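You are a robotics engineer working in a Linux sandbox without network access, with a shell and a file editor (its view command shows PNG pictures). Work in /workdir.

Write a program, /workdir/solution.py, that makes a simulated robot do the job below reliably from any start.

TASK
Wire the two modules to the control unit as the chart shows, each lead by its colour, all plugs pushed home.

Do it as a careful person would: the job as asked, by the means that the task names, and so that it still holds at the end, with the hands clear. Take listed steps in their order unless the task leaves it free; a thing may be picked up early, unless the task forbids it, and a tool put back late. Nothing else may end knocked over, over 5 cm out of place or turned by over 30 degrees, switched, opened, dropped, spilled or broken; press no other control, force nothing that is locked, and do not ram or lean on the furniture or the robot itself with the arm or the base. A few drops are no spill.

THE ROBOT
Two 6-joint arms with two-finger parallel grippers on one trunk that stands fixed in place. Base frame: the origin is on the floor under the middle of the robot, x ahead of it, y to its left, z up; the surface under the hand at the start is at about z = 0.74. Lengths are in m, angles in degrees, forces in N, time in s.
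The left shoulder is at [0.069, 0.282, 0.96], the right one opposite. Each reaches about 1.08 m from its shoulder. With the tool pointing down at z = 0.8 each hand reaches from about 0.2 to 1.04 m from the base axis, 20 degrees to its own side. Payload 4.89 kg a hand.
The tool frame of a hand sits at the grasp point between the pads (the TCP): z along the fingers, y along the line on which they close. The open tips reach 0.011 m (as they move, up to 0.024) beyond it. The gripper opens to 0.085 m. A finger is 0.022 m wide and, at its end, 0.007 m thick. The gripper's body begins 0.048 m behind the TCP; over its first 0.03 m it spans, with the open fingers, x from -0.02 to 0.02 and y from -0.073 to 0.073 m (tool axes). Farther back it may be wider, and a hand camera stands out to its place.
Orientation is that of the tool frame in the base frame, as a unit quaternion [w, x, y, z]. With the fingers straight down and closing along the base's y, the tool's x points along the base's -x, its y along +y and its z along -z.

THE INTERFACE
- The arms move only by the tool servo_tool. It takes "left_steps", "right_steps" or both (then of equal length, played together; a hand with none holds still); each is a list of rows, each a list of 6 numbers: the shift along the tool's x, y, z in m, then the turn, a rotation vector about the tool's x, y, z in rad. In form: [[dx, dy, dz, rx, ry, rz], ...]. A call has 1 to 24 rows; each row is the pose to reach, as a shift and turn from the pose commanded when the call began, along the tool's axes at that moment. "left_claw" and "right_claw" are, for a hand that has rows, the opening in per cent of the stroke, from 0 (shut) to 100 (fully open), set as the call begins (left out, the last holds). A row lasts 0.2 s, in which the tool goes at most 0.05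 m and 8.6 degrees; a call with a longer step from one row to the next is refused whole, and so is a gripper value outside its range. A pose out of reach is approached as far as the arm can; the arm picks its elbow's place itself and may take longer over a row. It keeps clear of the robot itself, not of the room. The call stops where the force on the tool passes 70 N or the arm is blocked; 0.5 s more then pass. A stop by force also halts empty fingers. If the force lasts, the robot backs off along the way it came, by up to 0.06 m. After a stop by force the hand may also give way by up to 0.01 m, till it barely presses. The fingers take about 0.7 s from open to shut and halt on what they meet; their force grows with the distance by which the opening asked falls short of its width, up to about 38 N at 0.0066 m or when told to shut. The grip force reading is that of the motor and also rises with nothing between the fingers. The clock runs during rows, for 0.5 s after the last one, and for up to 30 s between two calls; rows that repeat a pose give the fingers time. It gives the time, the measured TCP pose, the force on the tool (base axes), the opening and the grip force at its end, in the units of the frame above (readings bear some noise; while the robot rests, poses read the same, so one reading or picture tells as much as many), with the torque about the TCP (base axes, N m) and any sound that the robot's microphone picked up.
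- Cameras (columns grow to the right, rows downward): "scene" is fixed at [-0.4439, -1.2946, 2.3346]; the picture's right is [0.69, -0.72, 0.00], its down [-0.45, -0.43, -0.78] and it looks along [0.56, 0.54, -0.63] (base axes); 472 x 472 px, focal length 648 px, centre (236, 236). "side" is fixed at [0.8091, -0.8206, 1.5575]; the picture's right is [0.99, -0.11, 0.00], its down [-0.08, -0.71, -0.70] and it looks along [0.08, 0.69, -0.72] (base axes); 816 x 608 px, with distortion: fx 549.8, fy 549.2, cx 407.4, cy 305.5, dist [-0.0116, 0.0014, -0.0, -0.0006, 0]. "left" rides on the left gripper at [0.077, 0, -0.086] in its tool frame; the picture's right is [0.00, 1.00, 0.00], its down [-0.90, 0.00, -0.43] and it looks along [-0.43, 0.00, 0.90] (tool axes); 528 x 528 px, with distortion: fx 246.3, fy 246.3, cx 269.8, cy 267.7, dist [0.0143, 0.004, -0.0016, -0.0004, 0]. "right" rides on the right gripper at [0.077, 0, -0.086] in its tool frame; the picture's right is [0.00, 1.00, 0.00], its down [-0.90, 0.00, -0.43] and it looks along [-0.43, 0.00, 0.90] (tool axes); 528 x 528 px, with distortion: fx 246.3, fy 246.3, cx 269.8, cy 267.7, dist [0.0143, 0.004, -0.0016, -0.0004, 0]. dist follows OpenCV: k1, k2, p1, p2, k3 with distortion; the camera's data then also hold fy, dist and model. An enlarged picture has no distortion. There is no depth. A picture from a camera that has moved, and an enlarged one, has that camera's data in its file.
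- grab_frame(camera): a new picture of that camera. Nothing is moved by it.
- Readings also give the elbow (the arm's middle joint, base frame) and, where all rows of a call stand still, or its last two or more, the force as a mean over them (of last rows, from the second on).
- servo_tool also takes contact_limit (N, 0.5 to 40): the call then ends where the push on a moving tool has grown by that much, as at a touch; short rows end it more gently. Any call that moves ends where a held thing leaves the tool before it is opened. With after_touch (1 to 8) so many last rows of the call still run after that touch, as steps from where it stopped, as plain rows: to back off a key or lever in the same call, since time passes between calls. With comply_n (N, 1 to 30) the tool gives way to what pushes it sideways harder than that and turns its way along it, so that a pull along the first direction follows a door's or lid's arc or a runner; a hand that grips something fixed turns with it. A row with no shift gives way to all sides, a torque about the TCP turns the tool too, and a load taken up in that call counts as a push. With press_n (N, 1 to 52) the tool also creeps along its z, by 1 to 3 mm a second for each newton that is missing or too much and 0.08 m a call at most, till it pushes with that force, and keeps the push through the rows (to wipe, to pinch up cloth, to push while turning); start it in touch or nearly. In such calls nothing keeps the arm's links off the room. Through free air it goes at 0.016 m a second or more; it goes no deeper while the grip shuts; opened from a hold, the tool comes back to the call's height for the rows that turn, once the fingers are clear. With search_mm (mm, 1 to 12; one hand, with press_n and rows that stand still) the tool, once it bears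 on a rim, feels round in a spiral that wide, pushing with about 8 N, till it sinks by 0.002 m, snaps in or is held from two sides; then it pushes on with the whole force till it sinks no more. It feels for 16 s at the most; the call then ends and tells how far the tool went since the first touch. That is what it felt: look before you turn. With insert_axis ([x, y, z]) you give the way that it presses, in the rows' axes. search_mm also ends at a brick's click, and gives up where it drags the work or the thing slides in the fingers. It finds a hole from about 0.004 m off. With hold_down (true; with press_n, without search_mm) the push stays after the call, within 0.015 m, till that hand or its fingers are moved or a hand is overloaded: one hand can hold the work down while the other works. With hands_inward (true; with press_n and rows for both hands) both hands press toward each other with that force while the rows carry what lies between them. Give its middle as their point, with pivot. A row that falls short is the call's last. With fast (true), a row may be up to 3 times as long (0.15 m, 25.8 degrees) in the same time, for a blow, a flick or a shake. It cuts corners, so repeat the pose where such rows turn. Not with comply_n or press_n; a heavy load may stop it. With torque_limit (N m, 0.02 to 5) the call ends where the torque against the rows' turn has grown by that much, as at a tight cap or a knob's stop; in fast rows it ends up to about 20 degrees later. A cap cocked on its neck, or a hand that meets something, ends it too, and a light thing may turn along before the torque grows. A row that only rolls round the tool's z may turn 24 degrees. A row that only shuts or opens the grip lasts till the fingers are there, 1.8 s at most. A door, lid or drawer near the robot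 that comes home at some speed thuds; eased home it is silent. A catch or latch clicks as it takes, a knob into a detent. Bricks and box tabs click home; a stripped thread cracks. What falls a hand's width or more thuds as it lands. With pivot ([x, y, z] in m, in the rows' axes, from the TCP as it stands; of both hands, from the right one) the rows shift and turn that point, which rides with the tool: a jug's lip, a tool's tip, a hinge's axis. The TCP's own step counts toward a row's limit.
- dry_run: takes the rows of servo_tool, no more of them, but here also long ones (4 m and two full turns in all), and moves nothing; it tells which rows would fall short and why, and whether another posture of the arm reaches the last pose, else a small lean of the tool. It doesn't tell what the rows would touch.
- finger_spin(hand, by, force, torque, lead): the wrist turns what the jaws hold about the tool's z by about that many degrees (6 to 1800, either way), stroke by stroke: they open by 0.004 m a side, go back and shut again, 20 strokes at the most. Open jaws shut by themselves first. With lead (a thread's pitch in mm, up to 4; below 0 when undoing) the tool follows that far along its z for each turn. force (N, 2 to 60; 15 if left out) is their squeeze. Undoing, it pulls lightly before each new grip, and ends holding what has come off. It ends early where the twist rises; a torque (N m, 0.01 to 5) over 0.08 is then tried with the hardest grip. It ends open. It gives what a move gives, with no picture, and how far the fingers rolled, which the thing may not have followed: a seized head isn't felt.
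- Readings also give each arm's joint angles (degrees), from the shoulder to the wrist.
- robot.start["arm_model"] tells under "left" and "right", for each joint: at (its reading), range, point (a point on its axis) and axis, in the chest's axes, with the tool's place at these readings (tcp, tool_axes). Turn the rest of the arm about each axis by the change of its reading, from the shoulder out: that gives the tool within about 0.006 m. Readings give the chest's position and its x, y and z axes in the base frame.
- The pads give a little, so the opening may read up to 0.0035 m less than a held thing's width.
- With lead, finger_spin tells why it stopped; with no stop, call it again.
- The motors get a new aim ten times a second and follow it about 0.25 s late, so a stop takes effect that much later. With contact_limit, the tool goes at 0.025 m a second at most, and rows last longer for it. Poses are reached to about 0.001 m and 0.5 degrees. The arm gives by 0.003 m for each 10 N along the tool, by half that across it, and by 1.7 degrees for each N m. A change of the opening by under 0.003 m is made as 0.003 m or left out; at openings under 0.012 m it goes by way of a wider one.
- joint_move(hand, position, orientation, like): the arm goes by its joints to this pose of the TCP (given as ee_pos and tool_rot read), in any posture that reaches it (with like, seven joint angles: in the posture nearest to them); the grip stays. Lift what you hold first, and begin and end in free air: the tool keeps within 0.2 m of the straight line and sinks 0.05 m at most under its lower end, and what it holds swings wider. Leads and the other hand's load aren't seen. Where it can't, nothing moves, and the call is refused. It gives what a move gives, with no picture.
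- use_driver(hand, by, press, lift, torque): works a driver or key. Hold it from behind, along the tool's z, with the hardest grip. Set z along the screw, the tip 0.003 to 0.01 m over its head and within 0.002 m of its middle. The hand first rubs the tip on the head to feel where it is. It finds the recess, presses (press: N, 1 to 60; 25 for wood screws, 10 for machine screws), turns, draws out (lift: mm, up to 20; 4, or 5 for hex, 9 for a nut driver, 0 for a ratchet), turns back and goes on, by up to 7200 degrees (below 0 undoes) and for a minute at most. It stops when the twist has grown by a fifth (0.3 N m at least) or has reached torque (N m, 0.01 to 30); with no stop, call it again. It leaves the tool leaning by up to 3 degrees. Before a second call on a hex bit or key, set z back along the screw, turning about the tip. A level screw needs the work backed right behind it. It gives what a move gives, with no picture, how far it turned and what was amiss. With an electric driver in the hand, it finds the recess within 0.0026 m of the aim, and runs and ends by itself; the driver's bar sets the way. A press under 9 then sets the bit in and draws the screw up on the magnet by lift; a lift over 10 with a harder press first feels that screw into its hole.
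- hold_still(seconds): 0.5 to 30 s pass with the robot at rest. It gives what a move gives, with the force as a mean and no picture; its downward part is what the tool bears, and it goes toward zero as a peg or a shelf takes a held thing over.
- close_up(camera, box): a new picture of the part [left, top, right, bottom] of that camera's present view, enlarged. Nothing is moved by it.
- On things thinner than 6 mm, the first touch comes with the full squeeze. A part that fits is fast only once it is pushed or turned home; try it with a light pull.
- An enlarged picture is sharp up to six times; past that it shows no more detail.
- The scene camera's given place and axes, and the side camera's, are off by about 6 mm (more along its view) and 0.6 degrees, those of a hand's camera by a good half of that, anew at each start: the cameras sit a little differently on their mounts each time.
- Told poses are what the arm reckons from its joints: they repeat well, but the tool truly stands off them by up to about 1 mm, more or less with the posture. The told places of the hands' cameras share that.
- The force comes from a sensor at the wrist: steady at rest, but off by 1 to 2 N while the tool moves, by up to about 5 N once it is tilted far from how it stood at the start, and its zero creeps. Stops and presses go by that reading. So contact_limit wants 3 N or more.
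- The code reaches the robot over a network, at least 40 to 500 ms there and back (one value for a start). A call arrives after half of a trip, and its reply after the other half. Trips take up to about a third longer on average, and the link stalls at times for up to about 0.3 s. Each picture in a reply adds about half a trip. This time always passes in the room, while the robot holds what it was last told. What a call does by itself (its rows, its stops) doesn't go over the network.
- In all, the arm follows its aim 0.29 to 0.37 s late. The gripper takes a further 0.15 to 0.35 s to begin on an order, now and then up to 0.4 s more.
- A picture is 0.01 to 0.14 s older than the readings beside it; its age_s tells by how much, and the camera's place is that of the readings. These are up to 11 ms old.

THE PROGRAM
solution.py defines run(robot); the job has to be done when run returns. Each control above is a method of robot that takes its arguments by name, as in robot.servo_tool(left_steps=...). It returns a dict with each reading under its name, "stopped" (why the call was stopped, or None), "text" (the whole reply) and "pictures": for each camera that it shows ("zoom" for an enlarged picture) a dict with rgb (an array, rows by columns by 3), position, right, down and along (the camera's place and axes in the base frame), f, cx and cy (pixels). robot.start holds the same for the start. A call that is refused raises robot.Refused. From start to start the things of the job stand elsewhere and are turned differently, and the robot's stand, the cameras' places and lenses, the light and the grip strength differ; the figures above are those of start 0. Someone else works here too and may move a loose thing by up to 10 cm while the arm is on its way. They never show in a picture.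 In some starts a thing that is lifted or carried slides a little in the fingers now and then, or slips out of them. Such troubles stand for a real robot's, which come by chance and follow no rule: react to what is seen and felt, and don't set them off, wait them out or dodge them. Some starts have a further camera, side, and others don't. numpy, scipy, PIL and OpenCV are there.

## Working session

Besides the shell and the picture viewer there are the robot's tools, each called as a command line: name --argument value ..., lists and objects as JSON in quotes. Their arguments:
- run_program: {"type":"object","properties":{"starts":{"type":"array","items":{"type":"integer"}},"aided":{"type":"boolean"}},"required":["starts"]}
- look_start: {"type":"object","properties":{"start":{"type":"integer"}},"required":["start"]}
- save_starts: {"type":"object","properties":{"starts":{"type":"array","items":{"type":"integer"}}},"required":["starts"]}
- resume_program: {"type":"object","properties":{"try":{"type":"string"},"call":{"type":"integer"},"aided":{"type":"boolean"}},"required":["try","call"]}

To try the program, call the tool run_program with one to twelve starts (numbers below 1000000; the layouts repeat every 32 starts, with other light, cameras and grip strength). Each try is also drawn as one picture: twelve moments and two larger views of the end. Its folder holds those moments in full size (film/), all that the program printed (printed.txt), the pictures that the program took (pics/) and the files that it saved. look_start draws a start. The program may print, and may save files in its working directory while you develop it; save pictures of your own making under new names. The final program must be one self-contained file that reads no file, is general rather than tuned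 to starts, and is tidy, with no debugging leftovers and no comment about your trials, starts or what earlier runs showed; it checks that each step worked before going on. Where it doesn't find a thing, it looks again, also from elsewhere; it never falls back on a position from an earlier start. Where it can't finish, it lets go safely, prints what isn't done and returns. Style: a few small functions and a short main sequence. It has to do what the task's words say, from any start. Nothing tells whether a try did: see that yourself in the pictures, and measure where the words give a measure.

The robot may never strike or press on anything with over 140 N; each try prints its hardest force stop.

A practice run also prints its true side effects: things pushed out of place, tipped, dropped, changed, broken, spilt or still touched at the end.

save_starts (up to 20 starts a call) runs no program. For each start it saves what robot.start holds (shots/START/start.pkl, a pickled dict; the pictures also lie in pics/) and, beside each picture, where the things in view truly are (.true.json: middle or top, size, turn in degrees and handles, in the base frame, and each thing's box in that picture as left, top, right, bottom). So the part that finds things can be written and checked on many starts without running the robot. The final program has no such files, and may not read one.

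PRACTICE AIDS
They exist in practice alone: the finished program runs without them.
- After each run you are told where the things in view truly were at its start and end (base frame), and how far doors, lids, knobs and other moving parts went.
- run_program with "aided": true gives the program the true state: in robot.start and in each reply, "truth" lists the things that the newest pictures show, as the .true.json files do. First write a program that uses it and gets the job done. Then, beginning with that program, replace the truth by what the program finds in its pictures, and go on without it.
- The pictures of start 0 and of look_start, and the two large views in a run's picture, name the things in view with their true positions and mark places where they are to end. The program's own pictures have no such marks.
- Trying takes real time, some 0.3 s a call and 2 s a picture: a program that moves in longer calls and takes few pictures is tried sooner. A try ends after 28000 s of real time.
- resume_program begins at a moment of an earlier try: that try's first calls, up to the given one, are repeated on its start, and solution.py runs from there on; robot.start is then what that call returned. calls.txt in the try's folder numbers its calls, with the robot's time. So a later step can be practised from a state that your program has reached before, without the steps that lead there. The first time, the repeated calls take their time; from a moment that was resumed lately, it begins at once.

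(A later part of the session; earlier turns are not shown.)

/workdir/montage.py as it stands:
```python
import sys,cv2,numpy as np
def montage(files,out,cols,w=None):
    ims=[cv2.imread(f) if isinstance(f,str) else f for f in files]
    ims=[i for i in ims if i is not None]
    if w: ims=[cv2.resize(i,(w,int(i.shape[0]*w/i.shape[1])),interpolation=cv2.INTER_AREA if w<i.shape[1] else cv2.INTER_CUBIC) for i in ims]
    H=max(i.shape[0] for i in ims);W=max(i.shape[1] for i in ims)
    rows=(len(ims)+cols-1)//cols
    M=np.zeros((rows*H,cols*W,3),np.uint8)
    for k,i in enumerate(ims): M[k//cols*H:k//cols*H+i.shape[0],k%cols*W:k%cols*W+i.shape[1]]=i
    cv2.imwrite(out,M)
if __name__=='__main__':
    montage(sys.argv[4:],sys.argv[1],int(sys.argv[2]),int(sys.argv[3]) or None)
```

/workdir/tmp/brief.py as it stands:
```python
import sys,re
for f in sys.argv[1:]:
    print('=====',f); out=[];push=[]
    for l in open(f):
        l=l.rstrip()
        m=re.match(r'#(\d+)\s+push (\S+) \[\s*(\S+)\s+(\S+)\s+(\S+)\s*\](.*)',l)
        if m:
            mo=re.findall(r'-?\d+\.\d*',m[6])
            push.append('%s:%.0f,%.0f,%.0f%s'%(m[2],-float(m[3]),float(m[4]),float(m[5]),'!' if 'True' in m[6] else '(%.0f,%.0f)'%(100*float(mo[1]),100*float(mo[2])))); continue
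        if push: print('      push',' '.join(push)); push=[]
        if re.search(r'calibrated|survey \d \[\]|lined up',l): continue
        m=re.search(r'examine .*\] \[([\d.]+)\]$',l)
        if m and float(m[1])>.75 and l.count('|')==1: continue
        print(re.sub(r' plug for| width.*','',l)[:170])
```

```bash
cd /workdir && python3 tmp/brief.py runs/012_start35/log.txt | grep -v "push\|box \|hold\|is_home" | cut -c1-200 | sed -n 1,75p; python3 tmp/top.py tmp/m.png "first,connect orange plug for A,take_first,take_both" runs/012_start35
```

```text
===== runs/012_start35/log.txt
#0 == find_boxes 0
#22 == clear_front 0
#27 pairing 0.302 0.006
#27 == move_out blue unit LINK 0
#35   gripped right 0.03 off [-0.3 0.2 -0.3|0 0 -0] [-0.3 -0.2  0.1] yaw 90 tilt 15 tips 10.5
#35   lay blue unit LINK [651.2 -199.0 748.0|-118 0 0] cost 0.034
#46 == move_out blue A IN 0
#52   examine blue A IN [821.0 329.7 748.6|85 -0 -0] [0.75]
#54   gripped left 0.0168 off [0.2 -0.1 0.7|-0 0 0] [0.3 0.  0.9] yaw 180 tilt 15 tips 0.8
#54   lay blue A IN [756.6 329.3 748.0|84 0 0] cost 0.017
#64 == move_out orange A - 0
#72   gripped left 0.03 off [0.3 0.7 0.3|0 0 0] [ 0.3 -0.4  0.3] yaw -90 tilt 15 tips 9.8
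#72   lay orange A - [645.7 169.8 748.0|108 0 0] cost 0.042
#81 == choose_outer_plug red unit + 0
#83 == connect red unit + 0
#85 make_ready red unit + [934.6 438.5 748.0|-159 0 0] turn 159
#91   gripped left 0.0168 off [-0.1 0.3 -0.2|-0 0 -0] [-0.3  0.2  0.1] yaw 180 tilt 15 tips 1.7
#91   lay red unit + [766.2 415.2 748.0|-80 0 0] cost 0.0
#93    STOP left stopped in row 1 (left hand): the force on the tool changed  [-0.3 -0.1 -0.4]
#105   gripped left 0.0168 off [0.5 -0.5 0.0|-0 0 -0] [ 0.2 -0.1  0.4] yaw 0 tilt 15 tips 1.4
#119 == connect red A + 0
#128   gripped left 0.0168 off [-0.1 -0.5 -0.0|-0 0 -0] [-0.1  0.2 -0.1] yaw 0 tilt 15 tips 7.1
#144 == choose_outer_plug black unit - 0
#146 == connect black unit - 0
#148 make_ready black unit - [790.1 -468.5 748.0|169 0 0] turn 169
#154   gripped right 0.0168 off [0.1 -0.2 0.0|0 0 0] [0.3 0.1 0.9] yaw 180 tilt 15 tips 1.5
#154   lay black unit - [738.3 -434.4 748.0|80 0 0] cost 0.01
#167   gripped right 0.0168 off [-0.2 0.2 0.4|0 0 -0] [-0.5  0.2  0.7] yaw 0 tilt 15 tips 1.1
#182 == connect black B - 0
#191   gripped right 0.0172 off [-0.2 0.4 -0.5|0 -0 -0] [ 0.7 -0.4  0.3] yaw 0 tilt 15 tips 7.5
#207 == connect orange A - 0
#216   gripped left 0.0168 off [0.2 -0.4 -0.0|0 -0 0] [-0.4  0.1 -0.1] yaw 0 tilt 15 tips 1.4
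#233 == take_first_blue_lead blue A OUT 0
#239   blue order blue A OUT blue B IN [-0.002, -0.002, 0.01, 0.057]
#247   gripped left 0.0172 off [0.1 -0.1 -0.4|-0 0 -0] [-0.2  0.4  0.1] yaw 0 tilt 15 tips 1.8
#255   gripped right 0.0168 off [-0.5 0.0 -0.3|-0 0 -0] [ 0.5 -0.7  0.6] yaw 0 tilt 15 tips 2.0
#258    STOP left stopped in row 6 (left hand): the force on the tool changed  [-0.3 -2.  -0.6]
#258   taut True slack 0.0036 went 0.009 [-0.3 -2.  -0.6] [0.9 2.1 0. ]
#259 == give_slack blue A OUT 0
#260 == connect blue B IN 0
#274 == connect blue A OUT 0
#289 == take_both_ends blue A IN 0
#298   gripped left 0.0168 off [-0.8 -0.3 -0.3|0 0 -0] [-0.1  0.7  0.1] yaw 0 tilt 15 tips 1.9
#308 survey 5 [blue unit LINK] {orange: [([726.4 -325.5 747.3|-81 3 3], 0.95)]}
#312   pull_in blue unit LINK [624.0 33.2 743.0|-153 0 0]
#315   pinched 0.0032 [-0.6 -0.0 0.1|-0 -0 0]
#329 survey 5 [blue unit LINK] {orange: [([722.8 -299.6 746.6|-80 2 4], 1.0)]}
#333   pull_in blue unit LINK [624.0 55.2 743.0|-150 0 0]
#336   pinched 0.0032 [-0.1 -0.1 -0.4|0 0 -0]
#337    STOP right stopped in row 5 (right hand): the force on the tool changed [ 1.1  4.4 -1.9]
#337    CAUGHT right [ 1.1  4.4 -1.9] 4 9
the right hand was caught on its way
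#344 == take_both_ends blue A IN 1
#350   examine blue A IN [714.1 304.7 746.6|92 -0 -1] [0.55] [714.7 302.6 749.0|92 -1 87] 0.88 <0.9 -0.0 0.3 tilt 90>
#352   examine blue A IN [714.0 308.2 744.9|92 -0 -0] [0.77] [714.0 308.1 744.3|92 -7 -0] 0.83 <-4.1 -0.9 5.0 tilt 90>
#356   gripped left 0.016 off [-0.2 0.4 0.1|-0 -0 -0] [-0.6  0.7  0.4] yaw 0 tilt 15 tips 1.5
#366 survey 5 [blue unit LINK] {orange: [([717.7 -273.7 747.5|-82 1 -0], 0.97)]}
#370   pull_in blue unit LINK [624.0 83.7 743.0|-150 0 0]
#373   pinched 0.0036 [0.2 -0.0 0.0|0 0 -0]
#374    STOP right stopped in row 5 (right hand): the force on the tool changed [ 0.5  4.1 -2.2]
#374    CAUGHT right [ 0.5  4.1 -2.2] 4 9
the right hand was caught on its way
#381 == connect blue unit LINK 0
#406 survey 10 [blue unit LINK] {orange: [([718.2 -266.8 746.5|-79 1 -0], 0.97)], blue: [([685.4 300.4 746.2|99 -0 -7], 1.0)]}
#411   pull_in blue unit LINK [624.0 74.7 743.0|-170 0 0]
#416   pinched 0.0036 [-0.0 0.0 -0.4|0 -0 0]
#428   examine blue unit LINK [703.9 130.3 749.4|18 3 10] [0.73]
#428   cables {blue: np.int64(0), red: np.int64(192), orange: np.int64(0), black: np.int64(0)}
#428   uncover blue unit LINK -0.026
#431    STOP left stopped in row 5 (left hand): the force on the tool changed  [0.4 0.5 1.9]
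#433   pinched 0.0 [0.3 -0.6 -10.5|-0 -0 -0]
#434    STOP left stopped in row 2 (left hand): the held thing left the tool;  [1.1 0.7 0. ]
stopped in row 2 (left hand): the held thing left the tool; the commanded pose is now the measured one
#436 == connect blue unit LINK 1
```

View /workdir/tmp/m.png

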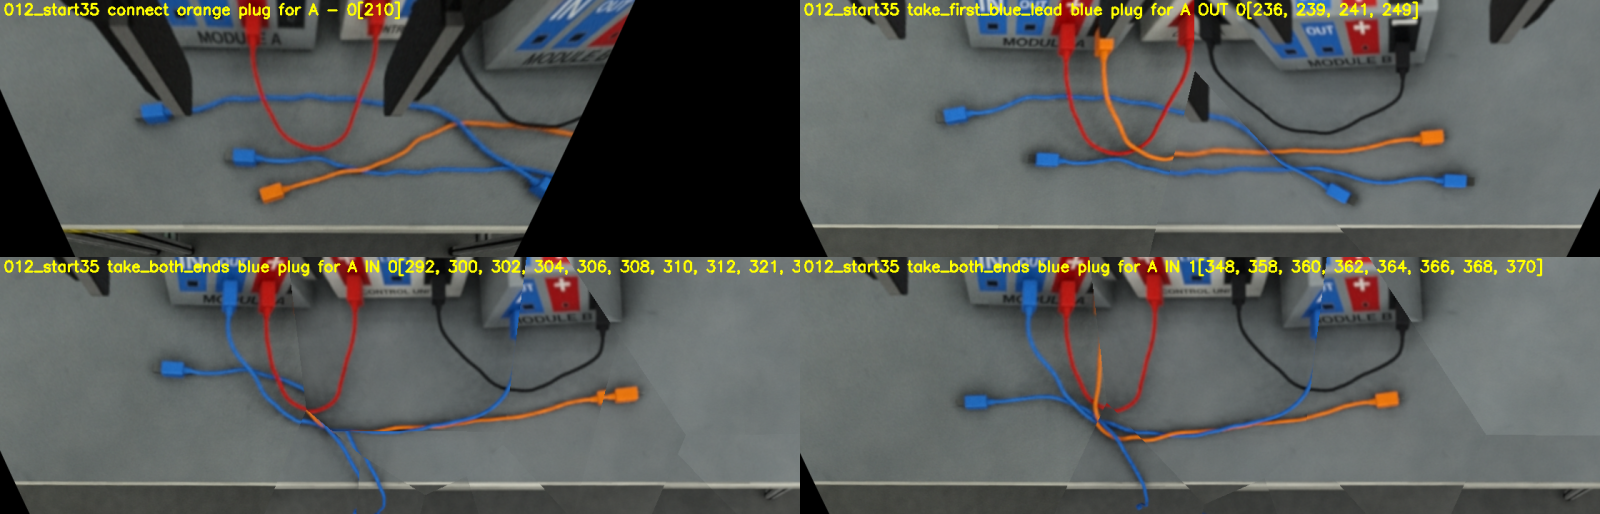

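```bash
cd /workdir; ls; wc -l src/*; mkdir -p tmp/src_v4; cp src/* tmp/src_v4/; cat src/1_base.py
```

```text
__pycache__
build.py
lib.py
montage.py
pics
runs
shots
solution.py
src
start0
tmp
  115 src/1_base.py
  303 src/2_vision.py
  355 src/3_robot.py
  633 src/4_job.py
   75 src/dev.txt
 1481 total
"""Wires two battery modules to their control unit as the chart on the bench shows.

The hand cameras find the boxes by their socket labels and the plugs by their colour.
The long leads are first laid out of the way, then the leads are plugged in, one by one.
"""
from itertools import product

import cv2
import numpy as np
from scipy.ndimage import map_coordinates
from scipy.optimize import least_squares, linear_sum_assignment
from scipy.spatial.transform import Rotation

LEFT, RIGHT = 1, -1

# The chart: each lead's colour and the sockets of its left and right end.
CHART = [("red", ("A", "+"), ("unit", "+")),
         ("black", ("unit", "-"), ("B", "-")),
         ("orange", ("A", "-"), ("B", "+")),
         ("blue", ("A", "OUT"), ("B", "IN")),
         ("blue", ("A", "IN"), ("unit", "LINK"))]
SHORT_LEADS = {"red": LEFT, "black": RIGHT}  # and the side of the boxes on which they are sought first

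# A box's frame: the origin on the bench under the middle of its face, x into the box, y to the left.
BENCH = 0.74
MODULE = {"IN": (0.0683, "blue"), "OUT": (0.02277, "blue"), "+": (-0.02277, "red"), "-": (-0.0683, "black")}
UNIT = {"+": (0.0506, "red"), "LINK": (0.0, "blue"), "-": (-0.0506, "black")}
LABELS = {"A": MODULE, "unit": UNIT, "B": MODULE}
BOX_SIZE = {"A": (0.2, 0.203, 0.093), "unit": (0.2, 0.172, 0.093), "B": (0.2, 0.203, 0.093)}
SOCKET_HEIGHT = 0.0422
FRONT_LABEL = np.array([[0, 0, 0.057], [0, 0.01722, 0], [0, 0, 0.02783]])  # middle and half sides
TOP_LABEL = np.array([[0.0212, 0, 0.093], [0, 0.01722, 0], [0.0152, 0, 0]])

# A plug's frame: the origin in the middle of its body, x along its nose.
BODY = np.array([0.015, 0.0085, 0.008])  # half sizes
ROUNDING = 0.0022
BOOT = np.array([[-0.015, 0.005], [-0.025, 0.0031]])  # place and radius of its two ends
NOSE = {"blue": 0.013, "red": 0.010, "orange": 0.010, "black": 0.010}
CABLE = 0.006
LENGTH = {"blue": 0.572, "orange": 0.572, "red": 0.35, "black": 0.35}  # from plug to plug

# The gripper.
FINGER_TIP, FINGER_HALF_WIDTH, STROKE = 0.0237, 0.011, 0.0853
GUARD = 10  # the force at which a hand that carries a lead stops
TRAVEL_HEIGHT = BENCH + 0.165


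class Retry(Exception):
    """A step didn't work and may be tried again."""


class Caught(Retry):
    """A hand met resistance on its way and has gone back."""


# ---------------------------------------------------------------- poses (4 x 4 matrices)

def pose(position=(0, 0, 0), yaw=0.0, pitch=0.0, roll=0.0):
    result = np.eye(4)
    result[:3, :3] = Rotation.from_euler("ZYX", [yaw, pitch, roll], degrees=True).as_matrix()
    result[:3, 3] = position
    return result


def twist(vector):
    """The pose of a shift and a rotation vector."""
    result = pose(vector[:3])
    result[:3, :3] = Rotation.from_rotvec(vector[3:]).as_matrix()
    return result


def untwist(frame):
    return np.r_[frame[:3, 3], Rotation.from_matrix(frame[:3, :3]).as_rotvec()]


def inverse(frame):
    return np.linalg.inv(frame)


def apply(frame, points):
    return np.asarray(points) @ frame[:3, :3].T + frame[:3, 3]


def placed(frame, position):
    result = frame.copy()
    result[:3, 3] = position
    return result


def tool_down(position=(0, 0, 0), yaw=0.0, tilt=0.0):
    """A tool that points down and leans its fingers by tilt toward yaw, with its camera behind."""
    return pose(position, yaw, 180 - tilt)


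def raised(frame, height):
    return pose((0, 0, height)) @ frame


def heading(frame):
    return np.degrees(np.arctan2(frame[1, 0], frame[0, 0]))


def apart(a, b):
    """The level distance between two poses."""
    return np.linalg.norm(a[:2, 3] - b[:2, 3])


def unit(vectors):
    return vectors / np.linalg.norm(vectors, axis=-1, keepdims=True)


def grid(*axes):
    return np.array(list(product(*axes)), float)
```

```bash
cd /workdir; cat src/3_robot.py
```

```text
# ---------------------------------------------------------------- hands

class Hand:
    """An arm with its gripper and camera."""

    def __init__(self, robot, side):
        self.robot, self.side = robot, side
        self.name = "left" if side == LEFT else "right"
        self.shoulder = np.add(robot.start["chest position"], robot.start["arm_model"][self.name]["point"][0])
        self.mount_error = np.zeros(6)
        self.plug = None  # the held plug's pose in the tool frame
        self.other = None
        self.read(robot.start)
        self.camera = View(robot.start["pictures"][self.name], self.mount_error)
        self.mount = inverse(self.pose) @ self.camera.told

    def read(self, reply):
        w, x, y, z = reply[self.name + "_tool_rot"]
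        self.pose = twist(np.r_[reply[self.name + "_ee_pos"], Rotation.from_quat([x, y, z, w]).as_rotvec()])
        self.force = np.array(reply[self.name + "_contact_force"])
        self.width = reply[self.name + "_grip_width"]
        self.snapped = "snap" in reply["text"]
        self.moment = np.array(reply[self.name + "_moment"])  # DEV

    def play(self, rows, opening=None, **options):
        """One call of rows; tells why it was stopped, if it was."""
        options = {key: value for key, value in options.items() if value is not None}
        options[self.name + "_steps"] = [[float(value) for value in row] for row in rows]
        if opening is not None:
            options[self.name + "_claw"] = min(100.0, 100 * opening / STROKE)
        try:
            reply = self.robot.servo_tool(**options)
        except self.robot.Refused as refusal:
            raise Retry(f"a move was refused: {refusal}") from None
        self.read(reply)
        self.other.read(reply)
        if reply["stopped"]: note("   STOP", self.name, reply["stopped"][:60], self.force)  # DEV
        return reply["stopped"]

    def follow(self, path, opening=None, **options):
        """Plays a path of tool poses; tells why it was stopped, if it was."""
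        for first in range(0, len(path), 24):
            here = inverse(self.pose)
            stopped = self.play([untwist(here @ frame) for frame in path[first:first + 24]], opening, **options)
            if stopped:
                return stopped
        return None

    def move(self, *goals, opening=None, step=0.045, **options):
        """Goes through these tool poses in free air, and back again if something holds the hand."""
        path = [self.pose]
        for goal in goals:
            path += poses_between(path[-1], goal, step)
        stopped = self.follow(path[1:], opening, **options)
        if "force" in (stopped or "") or np.linalg.norm(self.force) > 15:
            reached = int(np.argmin([np.linalg.norm(frame - self.pose) for frame in path]))
            note("   CAUGHT", self.name, self.force, reached, len(path))  # DEV
            self.follow(path[reached::-1])
            raise Caught(f"the {self.name} hand was caught on its way")
        if stopped or np.linalg.norm(self.pose[:3, 3] - path[-1][:3, 3]) > 0.008:
            raise Retry(stopped or f"the {self.name} arm fell short of its goal")

    def feel_to(self, goal):
        """Goes slowly to a pose nearby, and no further than to a touch."""
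        if self.follow(poses_between(self.pose, goal, 0.01), contact_limit=4):
            self.shift([0, 0, 0.001])

    def shift(self, offset, **options):
        """Shifts the commanded pose by an offset in base axes; tells why it was stopped, if it was."""
        count = int(np.linalg.norm(offset) / 0.02) + 1
        local = self.pose[:3, :3].T @ offset
        return self.play([np.r_[local * min(1, (k + 1) / count), 0, 0, 0] for k in range(count + 1)], **options)

    def travel(self, goal, opening=None):
        """Goes to a pose over the top of everything on the bench, unless it is close by."""
        way = untwist(inverse(self.pose) @ goal)
        if apart(self.pose, goal) < 0.04 and np.linalg.norm(way[3:]) < 0.4:
            if np.abs(way).max() > 0.003:
                self.move(goal, opening=opening)
            return
        up = [placed(frame, [*frame[:2, 3], max(frame[2, 3], TRAVEL_HEIGHT)]) for frame in (self.pose, goal)]
        if self.pose[2, 3] < TRAVEL_HEIGHT - 0.03 and opening is not None and opening > self.width + 0.02:
            self.move(up[0])
        self.move(*up, goal, opening=opening)

    def go(self, goal, opening=None):
        """Travels to a pose after the other hand has made room."""
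        self.make_room(goal)
        self.travel(goal, opening)

    def make_room(self, goal):
        if self.other.plug is None and self.side * (goal[1, 3] - self.other.pose[1, 3]) < 0.45:
            self.other.park()

    def grip(self, opening):
        self.play([np.zeros(6)] * 3, opening)

    def park(self):
        self.travel(tool_down((0.55, 0.5 * self.side, BENCH + 0.27)))

    def look(self, point=None, radius=0.0):
        """A picture: the whole one, or enlarged to a radius round a point."""
        if point is None:
            picture = self.robot.grab_frame(camera=self.name)["pictures"][self.name]
        else:
            to_camera = inverse(self.pose @ self.mount @ twist(self.mount_error))
            size = len(self.camera.rgb)
            half = np.clip(self.camera.lens["f"] * radius / max(apply(to_camera, point)[2], 0.05), size / 12, size / 2)
            middle = np.clip(self.camera.pixels(point, to_camera), half, size - half)
            box = [float(value) for value in (*(middle - half), *(middle + half))]
            picture = self.robot.close_up(camera=self.name, box=box)["pictures"]["zoom"]
        return View(picture, self.mount_error, [apply(self.pose, part) for part in gripper_parts(self.width)])

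    def aimed_at(self, point, distance, yaw, tilt):
        """The tool pose that has a point at that distance, a little above the middle of the picture."""
        tool = tool_down(yaw=yaw, tilt=tilt)
        return placed(tool, point - apply(tool @ self.mount, [0, -0.15 * distance, distance]))

    def reaches(self, tool):
        """Whether the arm takes that pose with a bent elbow and with room at the wrist."""
        wrist = apply(tool, [0, 0, -0.242]) - self.shoulder
        offset = 0.134  # of the wrist from the plane of the arm
        pan = np.arctan2(wrist[1], wrist[0]) + self.side * np.arcsin(offset / max(np.hypot(*wrist[:2]), offset))
        forearm_end = wrist - 0.1 * unit(np.cross(tool[:3, 2], [-np.sin(pan), np.cos(pan), 0]))
        return forearm_end @ forearm_end < 0.803 ** 2 + offset ** 2 and abs(tool_yaw(tool) - np.degrees(pan)) < 160


def tool_yaw(tool):
    return np.degrees(np.arctan2(-tool[0, 1], tool[1, 1]))


def poses_between(start, goal, step):
    """Tool poses from start to goal; the wrist turns the way that keeps clear of its end stops."""
    yaws = tool_yaw(start), tool_yaw(goal)
    first, last = (pose(yaw=-yaw) @ placed(frame, 0) for yaw, frame in zip(yaws, (start, goal)))
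    lean, shift = untwist(inverse(first) @ last), goal[:3, 3] - start[:3, 3]
    turn = abs(yaws[1] - yaws[0]) + np.degrees(np.linalg.norm(lean))
    count = int(np.ceil(max(np.linalg.norm(shift) / step, turn / 7.5, 1e-6)))
    return [pose(start[:3, 3] + t * shift, yaws[0] + t * (yaws[1] - yaws[0])) @ first @ twist(t * lean)
            for t in np.arange(1, count + 1) / count]


def gripper_points(opening):
    """Points on the outside of the gripper, in the tool frame; the first eight are the fingertips'."""
    sections = [(FINGER_TIP, 0.011, opening / 2), (FINGER_TIP, 0.011, opening / 2 + 0.0075),
                (0.004, 0.011, opening / 2 + 0.011), (-0.012, 0.014, opening / 2 + 0.019),
                (-0.028, 0.018, opening / 2 + 0.036), (-0.055, 0.02, 0.068), (-0.075, 0.022, 0.07),
                (-0.085, 0.04, 0.045)]
    parts = [grid((-x, x), (-y, y), [z]) for z, x, y in sections]
    camera = grid((0.06, 0.11), (-0.022, 0.022), (-0.075, -0.12))
    socket_block = grid([-0.065], (-0.025, 0.025), (-0.08, -0.14))
    return np.concatenate(parts + [camera, socket_block])


def gripper_parts(opening):
    """The corners of the gripper's pads, links and body, as they hide things from its camera."""
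    inner, tip = opening / 2 - 0.001, FINGER_TIP - 0.012 * (opening / STROKE) ** 3
    pad = np.r_[grid((-0.012, 0.011), (inner, inner + 0.01), [tip]),
                grid((-0.012, 0.012), (inner, inner + 0.016), [tip - 0.04])]
    links = np.r_[grid((-0.02, 0.012), (inner - 0.003, inner + 0.025), [tip - 0.035]),
                  grid((-0.03, 0.018), (0.015, 0.075), [-0.055])]
    body = grid((-0.03, 0.01), (-0.06, 0.06), (-0.048, -0.07))
    return [pad, links, pad * [1, -1, 1], links * [1, -1, 1], body]


# ---------------------------------------------------------------- the bench

class End:
    """One end of a lead: where its plug was seen or is sought, and the socket that it goes to."""

    def __init__(self, colour, side, box, socket):
        self.colour, self.side, self.box, self.socket = colour, side, box, socket
        self.pose = self.other = self.hand = None
        self.seen = self.home = False
        self.layer = 0  # the higher, the later it was laid over other leads

    def __str__(self):
        return f"{self.colour} plug for {self.box} {self.socket}"

    @property
    def loose(self):
        return not self.home and self.hand is None

    @property
    def held(self):
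        """The plug's pose in the fingers of its hand."""
        return self.hand.pose @ self.hand.plug

    def swap(self, twin):
        """Exchanges the plugs that are meant by two ends."""
        self.pose, self.layer, twin.pose, twin.layer = twin.pose, twin.layer, self.pose, self.layer

    def seat(self, box):
        """The plug's pose when it is home in a box with that pose."""
        return box @ pose((-BODY[0], LABELS[self.box][self.socket][0], SOCKET_HEIGHT))


class Bench:
    """The hands and what they have seen."""

    def __init__(self, robot):
        self.hands = {side: Hand(robot, side) for side in (LEFT, RIGHT)}
        self.hands[LEFT].other, self.hands[RIGHT].other = self.hands[RIGHT], self.hands[LEFT]
        self.boxes, self.overviews, self.edge, self.leads = {}, {}, None, []
        for colour, left, right in CHART:
            ends = End(colour, LEFT, *left), End(colour, RIGHT, *right)
            ends[0].other, ends[1].other = ends[1], ends[0]
            self.leads.append(ends)
        self.ends = [end for lead in self.leads for end in lead]

    @property
    def middle(self):
        return (self.boxes["A"][1, 3] + self.boxes["B"][1, 3]) / 2

    def seat(self, end):
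        return end.seat(self.boxes[end.box])

    def lying(self, but=None):
        """The loose plugs whose places are known."""
        return [end for end in self.ends if end.loose and end.seen and end is not but]

    def face(self, low, high):
        """The x of the foremost face between two values of y, or else of the nearest box."""
        gaps = {name: max(box[1, 3] - 0.1 - max(low, high), min(low, high) - box[1, 3] - 0.1, 0)
                for name, box in self.boxes.items()}
        return min(self.corners(name)[:, 0].min() for name in gaps if gaps[name] == min(gaps.values()))

    def corners(self, name, margin=0.0):
        depth, width, height = BOX_SIZE[name]
        return apply(self.boxes[name], grid((-margin, depth), (-width / 2 - margin, width / 2 + margin), (0, height)))

    def gap(self, points):
        """The least distance of these points from the boxes."""
        def from_box(name):
            depth, width, height = BOX_SIZE[name]
            beyond = np.abs(apply(inverse(self.boxes[name]), points) - [depth / 2, 0, 0]) - [depth / 2, width / 2, height]
            return np.linalg.norm(np.maximum(beyond, 0), axis=1).min()

        return min(from_box(name) for name in self.boxes)

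    def outside_bow(self, lead, places):
        """How far these places (x, y) lie outside the bow that a lead makes between its sockets."""
        left, right = (self.seat(end)[:2, 3] for end in lead)
        middle, half = (left + right) / 2, (left - right) / 2
        depth = np.sqrt(max(2 * (LENGTH[lead[0].colour] / np.pi) ** 2 - half @ half, 1e-4))
        angles = np.linspace(0, np.pi, 60)[:, None]
        bow = middle + np.cos(angles) * half - np.sin(angles) * [depth, 0]
        inside = np.hypot(np.minimum(places[:, 0] - middle[0], 0) / depth, (places[:, 1] - middle[1]) / half[1]) < 1
        return np.linalg.norm(places[:, None] - bow, axis=-1).min(1) * np.where(inside, -1, 1)


def search_box(view, name, near=None):
    """A box's pose in a view, or None. The modules look alike: near tells them apart."""
    guesses = [box for box in box_guesses(view, name) if near is None or abs(box[1, 3] - near) < 0.19]
    box, share = best_of(fit_box(view, name, guess) for guess in guesses[:4])
    if share < 0.8: note("  search_box", name, None if box is None else show(box), round(share, 2))  # DEV
    return box if share > 0.3 else None


def find_boxes(bench):
    """Finds the three boxes, then looks at them from several sides to calibrate the cameras."""
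    sightings = []
    for side, module in ((LEFT, "A"), (RIGHT, "B")):
        hand = bench.hands[side]
        for x, y in product((0.85, 0.75, 0.95), (0.12, 0.25, 0.0)):
            hand.go(hand.aimed_at((x, side * y, BENCH + 0.06), 0.33, 0, 25), STROKE)
            view = hand.look()
            if "unit" not in bench.boxes and (box := search_box(view, "unit")) is not None:
                bench.boxes["unit"] = box
            if "unit" in bench.boxes:
                box = search_box(view, module, bench.boxes["unit"][1, 3] + side * 0.24)
                if box is not None:
                    bench.boxes[module] = box
                    break
        else:
            raise Retry(f"module {module} or the control unit wasn't found")
        for name, yaw, tilt in ((module, 35, 30), (module, 0, 10), (module, -35, 30), ("unit", -15 * side, 30)):
            middle = apply(bench.boxes[name], (0, 0, 0.065))
            hand.go(hand.aimed_at(middle, 0.26, heading(bench.boxes[name]) + yaw, tilt))
            view = hand.look(middle, 0.12)
            box = search_box(view, name, middle[1])
            if box is not None:
                bench.boxes[name] = box
                sightings.append((view, name))
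    shares = calibrate(bench.boxes, sightings, [hand.mount_error for hand in bench.hands.values()])
    note("calibrated", np.round(shares, 2), {n: show(b) for n, b in bench.boxes.items()}, [np.round(h.mount_error * 1000, 1) for h in bench.hands.values()])  # DEV
    if len(shares) < 6 or np.median(shares) < 0.4:
        raise Retry("the views of the boxes don't agree")
    for end in bench.ends:
        x, y = (0.03, 0.44 * SHORT_LEADS[end.colour]) if end.colour in SHORT_LEADS else (-0.12, 0.29 * end.side)
        end.pose = pose((bench.face(-1, 1) + x, bench.middle + y, BENCH))


def find_edge(view, y):
    """The x of the bench's front edge: where the dark floor ends."""
    xs = np.arange(0.5, 0.72, 0.002)
    pixels = view.pixels(grid(xs, y + np.linspace(-0.1, 0.1, 21), [BENCH]))
    level = np.median(view.colours(pixels).mean(-1).reshape(len(xs), -1), axis=1)
    return xs[np.nan_to_num(level[3:] - level[:-3]).argmax() + 2]


def plugs_in(bench, view, colour, around, reach):
    """The loose plugs of a colour that a view shows within reach of a point."""
    hidden = [bench.corners(name, 0.002) for name in bench.boxes]
    hidden += [apply(bench.seat(end), grid((-0.022, 0.015), (-0.01, 0.01), (-0.009, 0.009)))
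               for end in bench.ends if end.home and end.colour == colour]
    front = bench.edge + 0.002 if colour == "black" else bench.edge - 0.02
    area = ((max(front, around[0] - reach), min(bench.face(-1, 1) + 0.28, around[0] + reach)),
            (max(bench.middle - 0.7, around[1] - reach), min(bench.middle + 0.7, around[1] + reach)))
    return spot_plugs(view, colour, area, hidden)


def match(bench, found, reach, least_share):
    """Tells for the loose ends which of the found plugs, listed by colour, is theirs."""
    matches = {}
    for colour, plugs in found.items():
        ends = [end for end in bench.ends if end.colour == colour and end.loose]
        plugs = [(plug, share) for plug, share in plugs if share > least_share]
        costs = np.reshape([np.sqrt(apart(end.pose, plug)) - 0.6 * share if apart(end.pose, plug) < reach else 9
                            for end in ends for plug, share in plugs], (len(ends), len(plugs)))
        matches.update({ends[row]: plugs[column][0] for row, column in zip(*linear_sum_assignment(costs))
                        if costs[row, column] < 9})
    return matches


def survey(bench, wanted):
    """Looks over the bench, from more and more places, till these ends are seen. Returns those that weren't."""
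    spots = [(hand, pose((bench.face(-1, 1) - x, bench.middle + side * y, BENCH)))
             for side, hand in bench.hands.items() if hand.plug is None
             for x, y in ((0.08, 0.27), (-0.06, 0.48), (0.05, 0.03), (0.17, 0.48), (0.19, 0.15))]
    found = {end.colour: [] for end in bench.ends if end.loose}
    missing, matches, looked = [end for end in wanted if end.loose], {}, []
    while missing and spots:
        spots.sort(key=lambda spot: min(apart(spot[1], end.pose) for end in missing))
        hand, spot = spots.pop(0)
        hand.go(hand.aimed_at(spot[:3, 3], 0.32, 0, 0), STROKE)
        view = hand.look()
        if hand not in looked:
            bench.overviews[hand.side] = view
        looked.append(hand)
        bench.edge = bench.edge or find_edge(view, spot[1, 3])
        for colour, plugs in found.items():
            plugs = sorted(plugs + plugs_in(bench, view, colour, spot[:3, 3], 0.32), key=lambda plug: -plug[1])
            found[colour] = [(plug, share) for k, (plug, share) in enumerate(plugs)
                             if all(apart(plug, better) > 0.02 for better, _ in plugs[:k])]
        matches = match(bench, found, 0.22 + 0.03 * len(looked), max(0.45, 0.65 - 0.05 * len(looked)))
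        missing = [end for end in wanted if end.loose and end not in matches]
    if missing:
        matches = match(bench, found, 2, 0.45)
    for end, plug in matches.items():
        end.pose, end.seen = plug, True
    note("survey", len(looked), [str(e) for e in missing], {c: [(show(p), round(s, 2)) for p, s in f] for c, f in found.items() if f})  # DEV
    return [end for end in wanted if end.loose and end not in matches]
```

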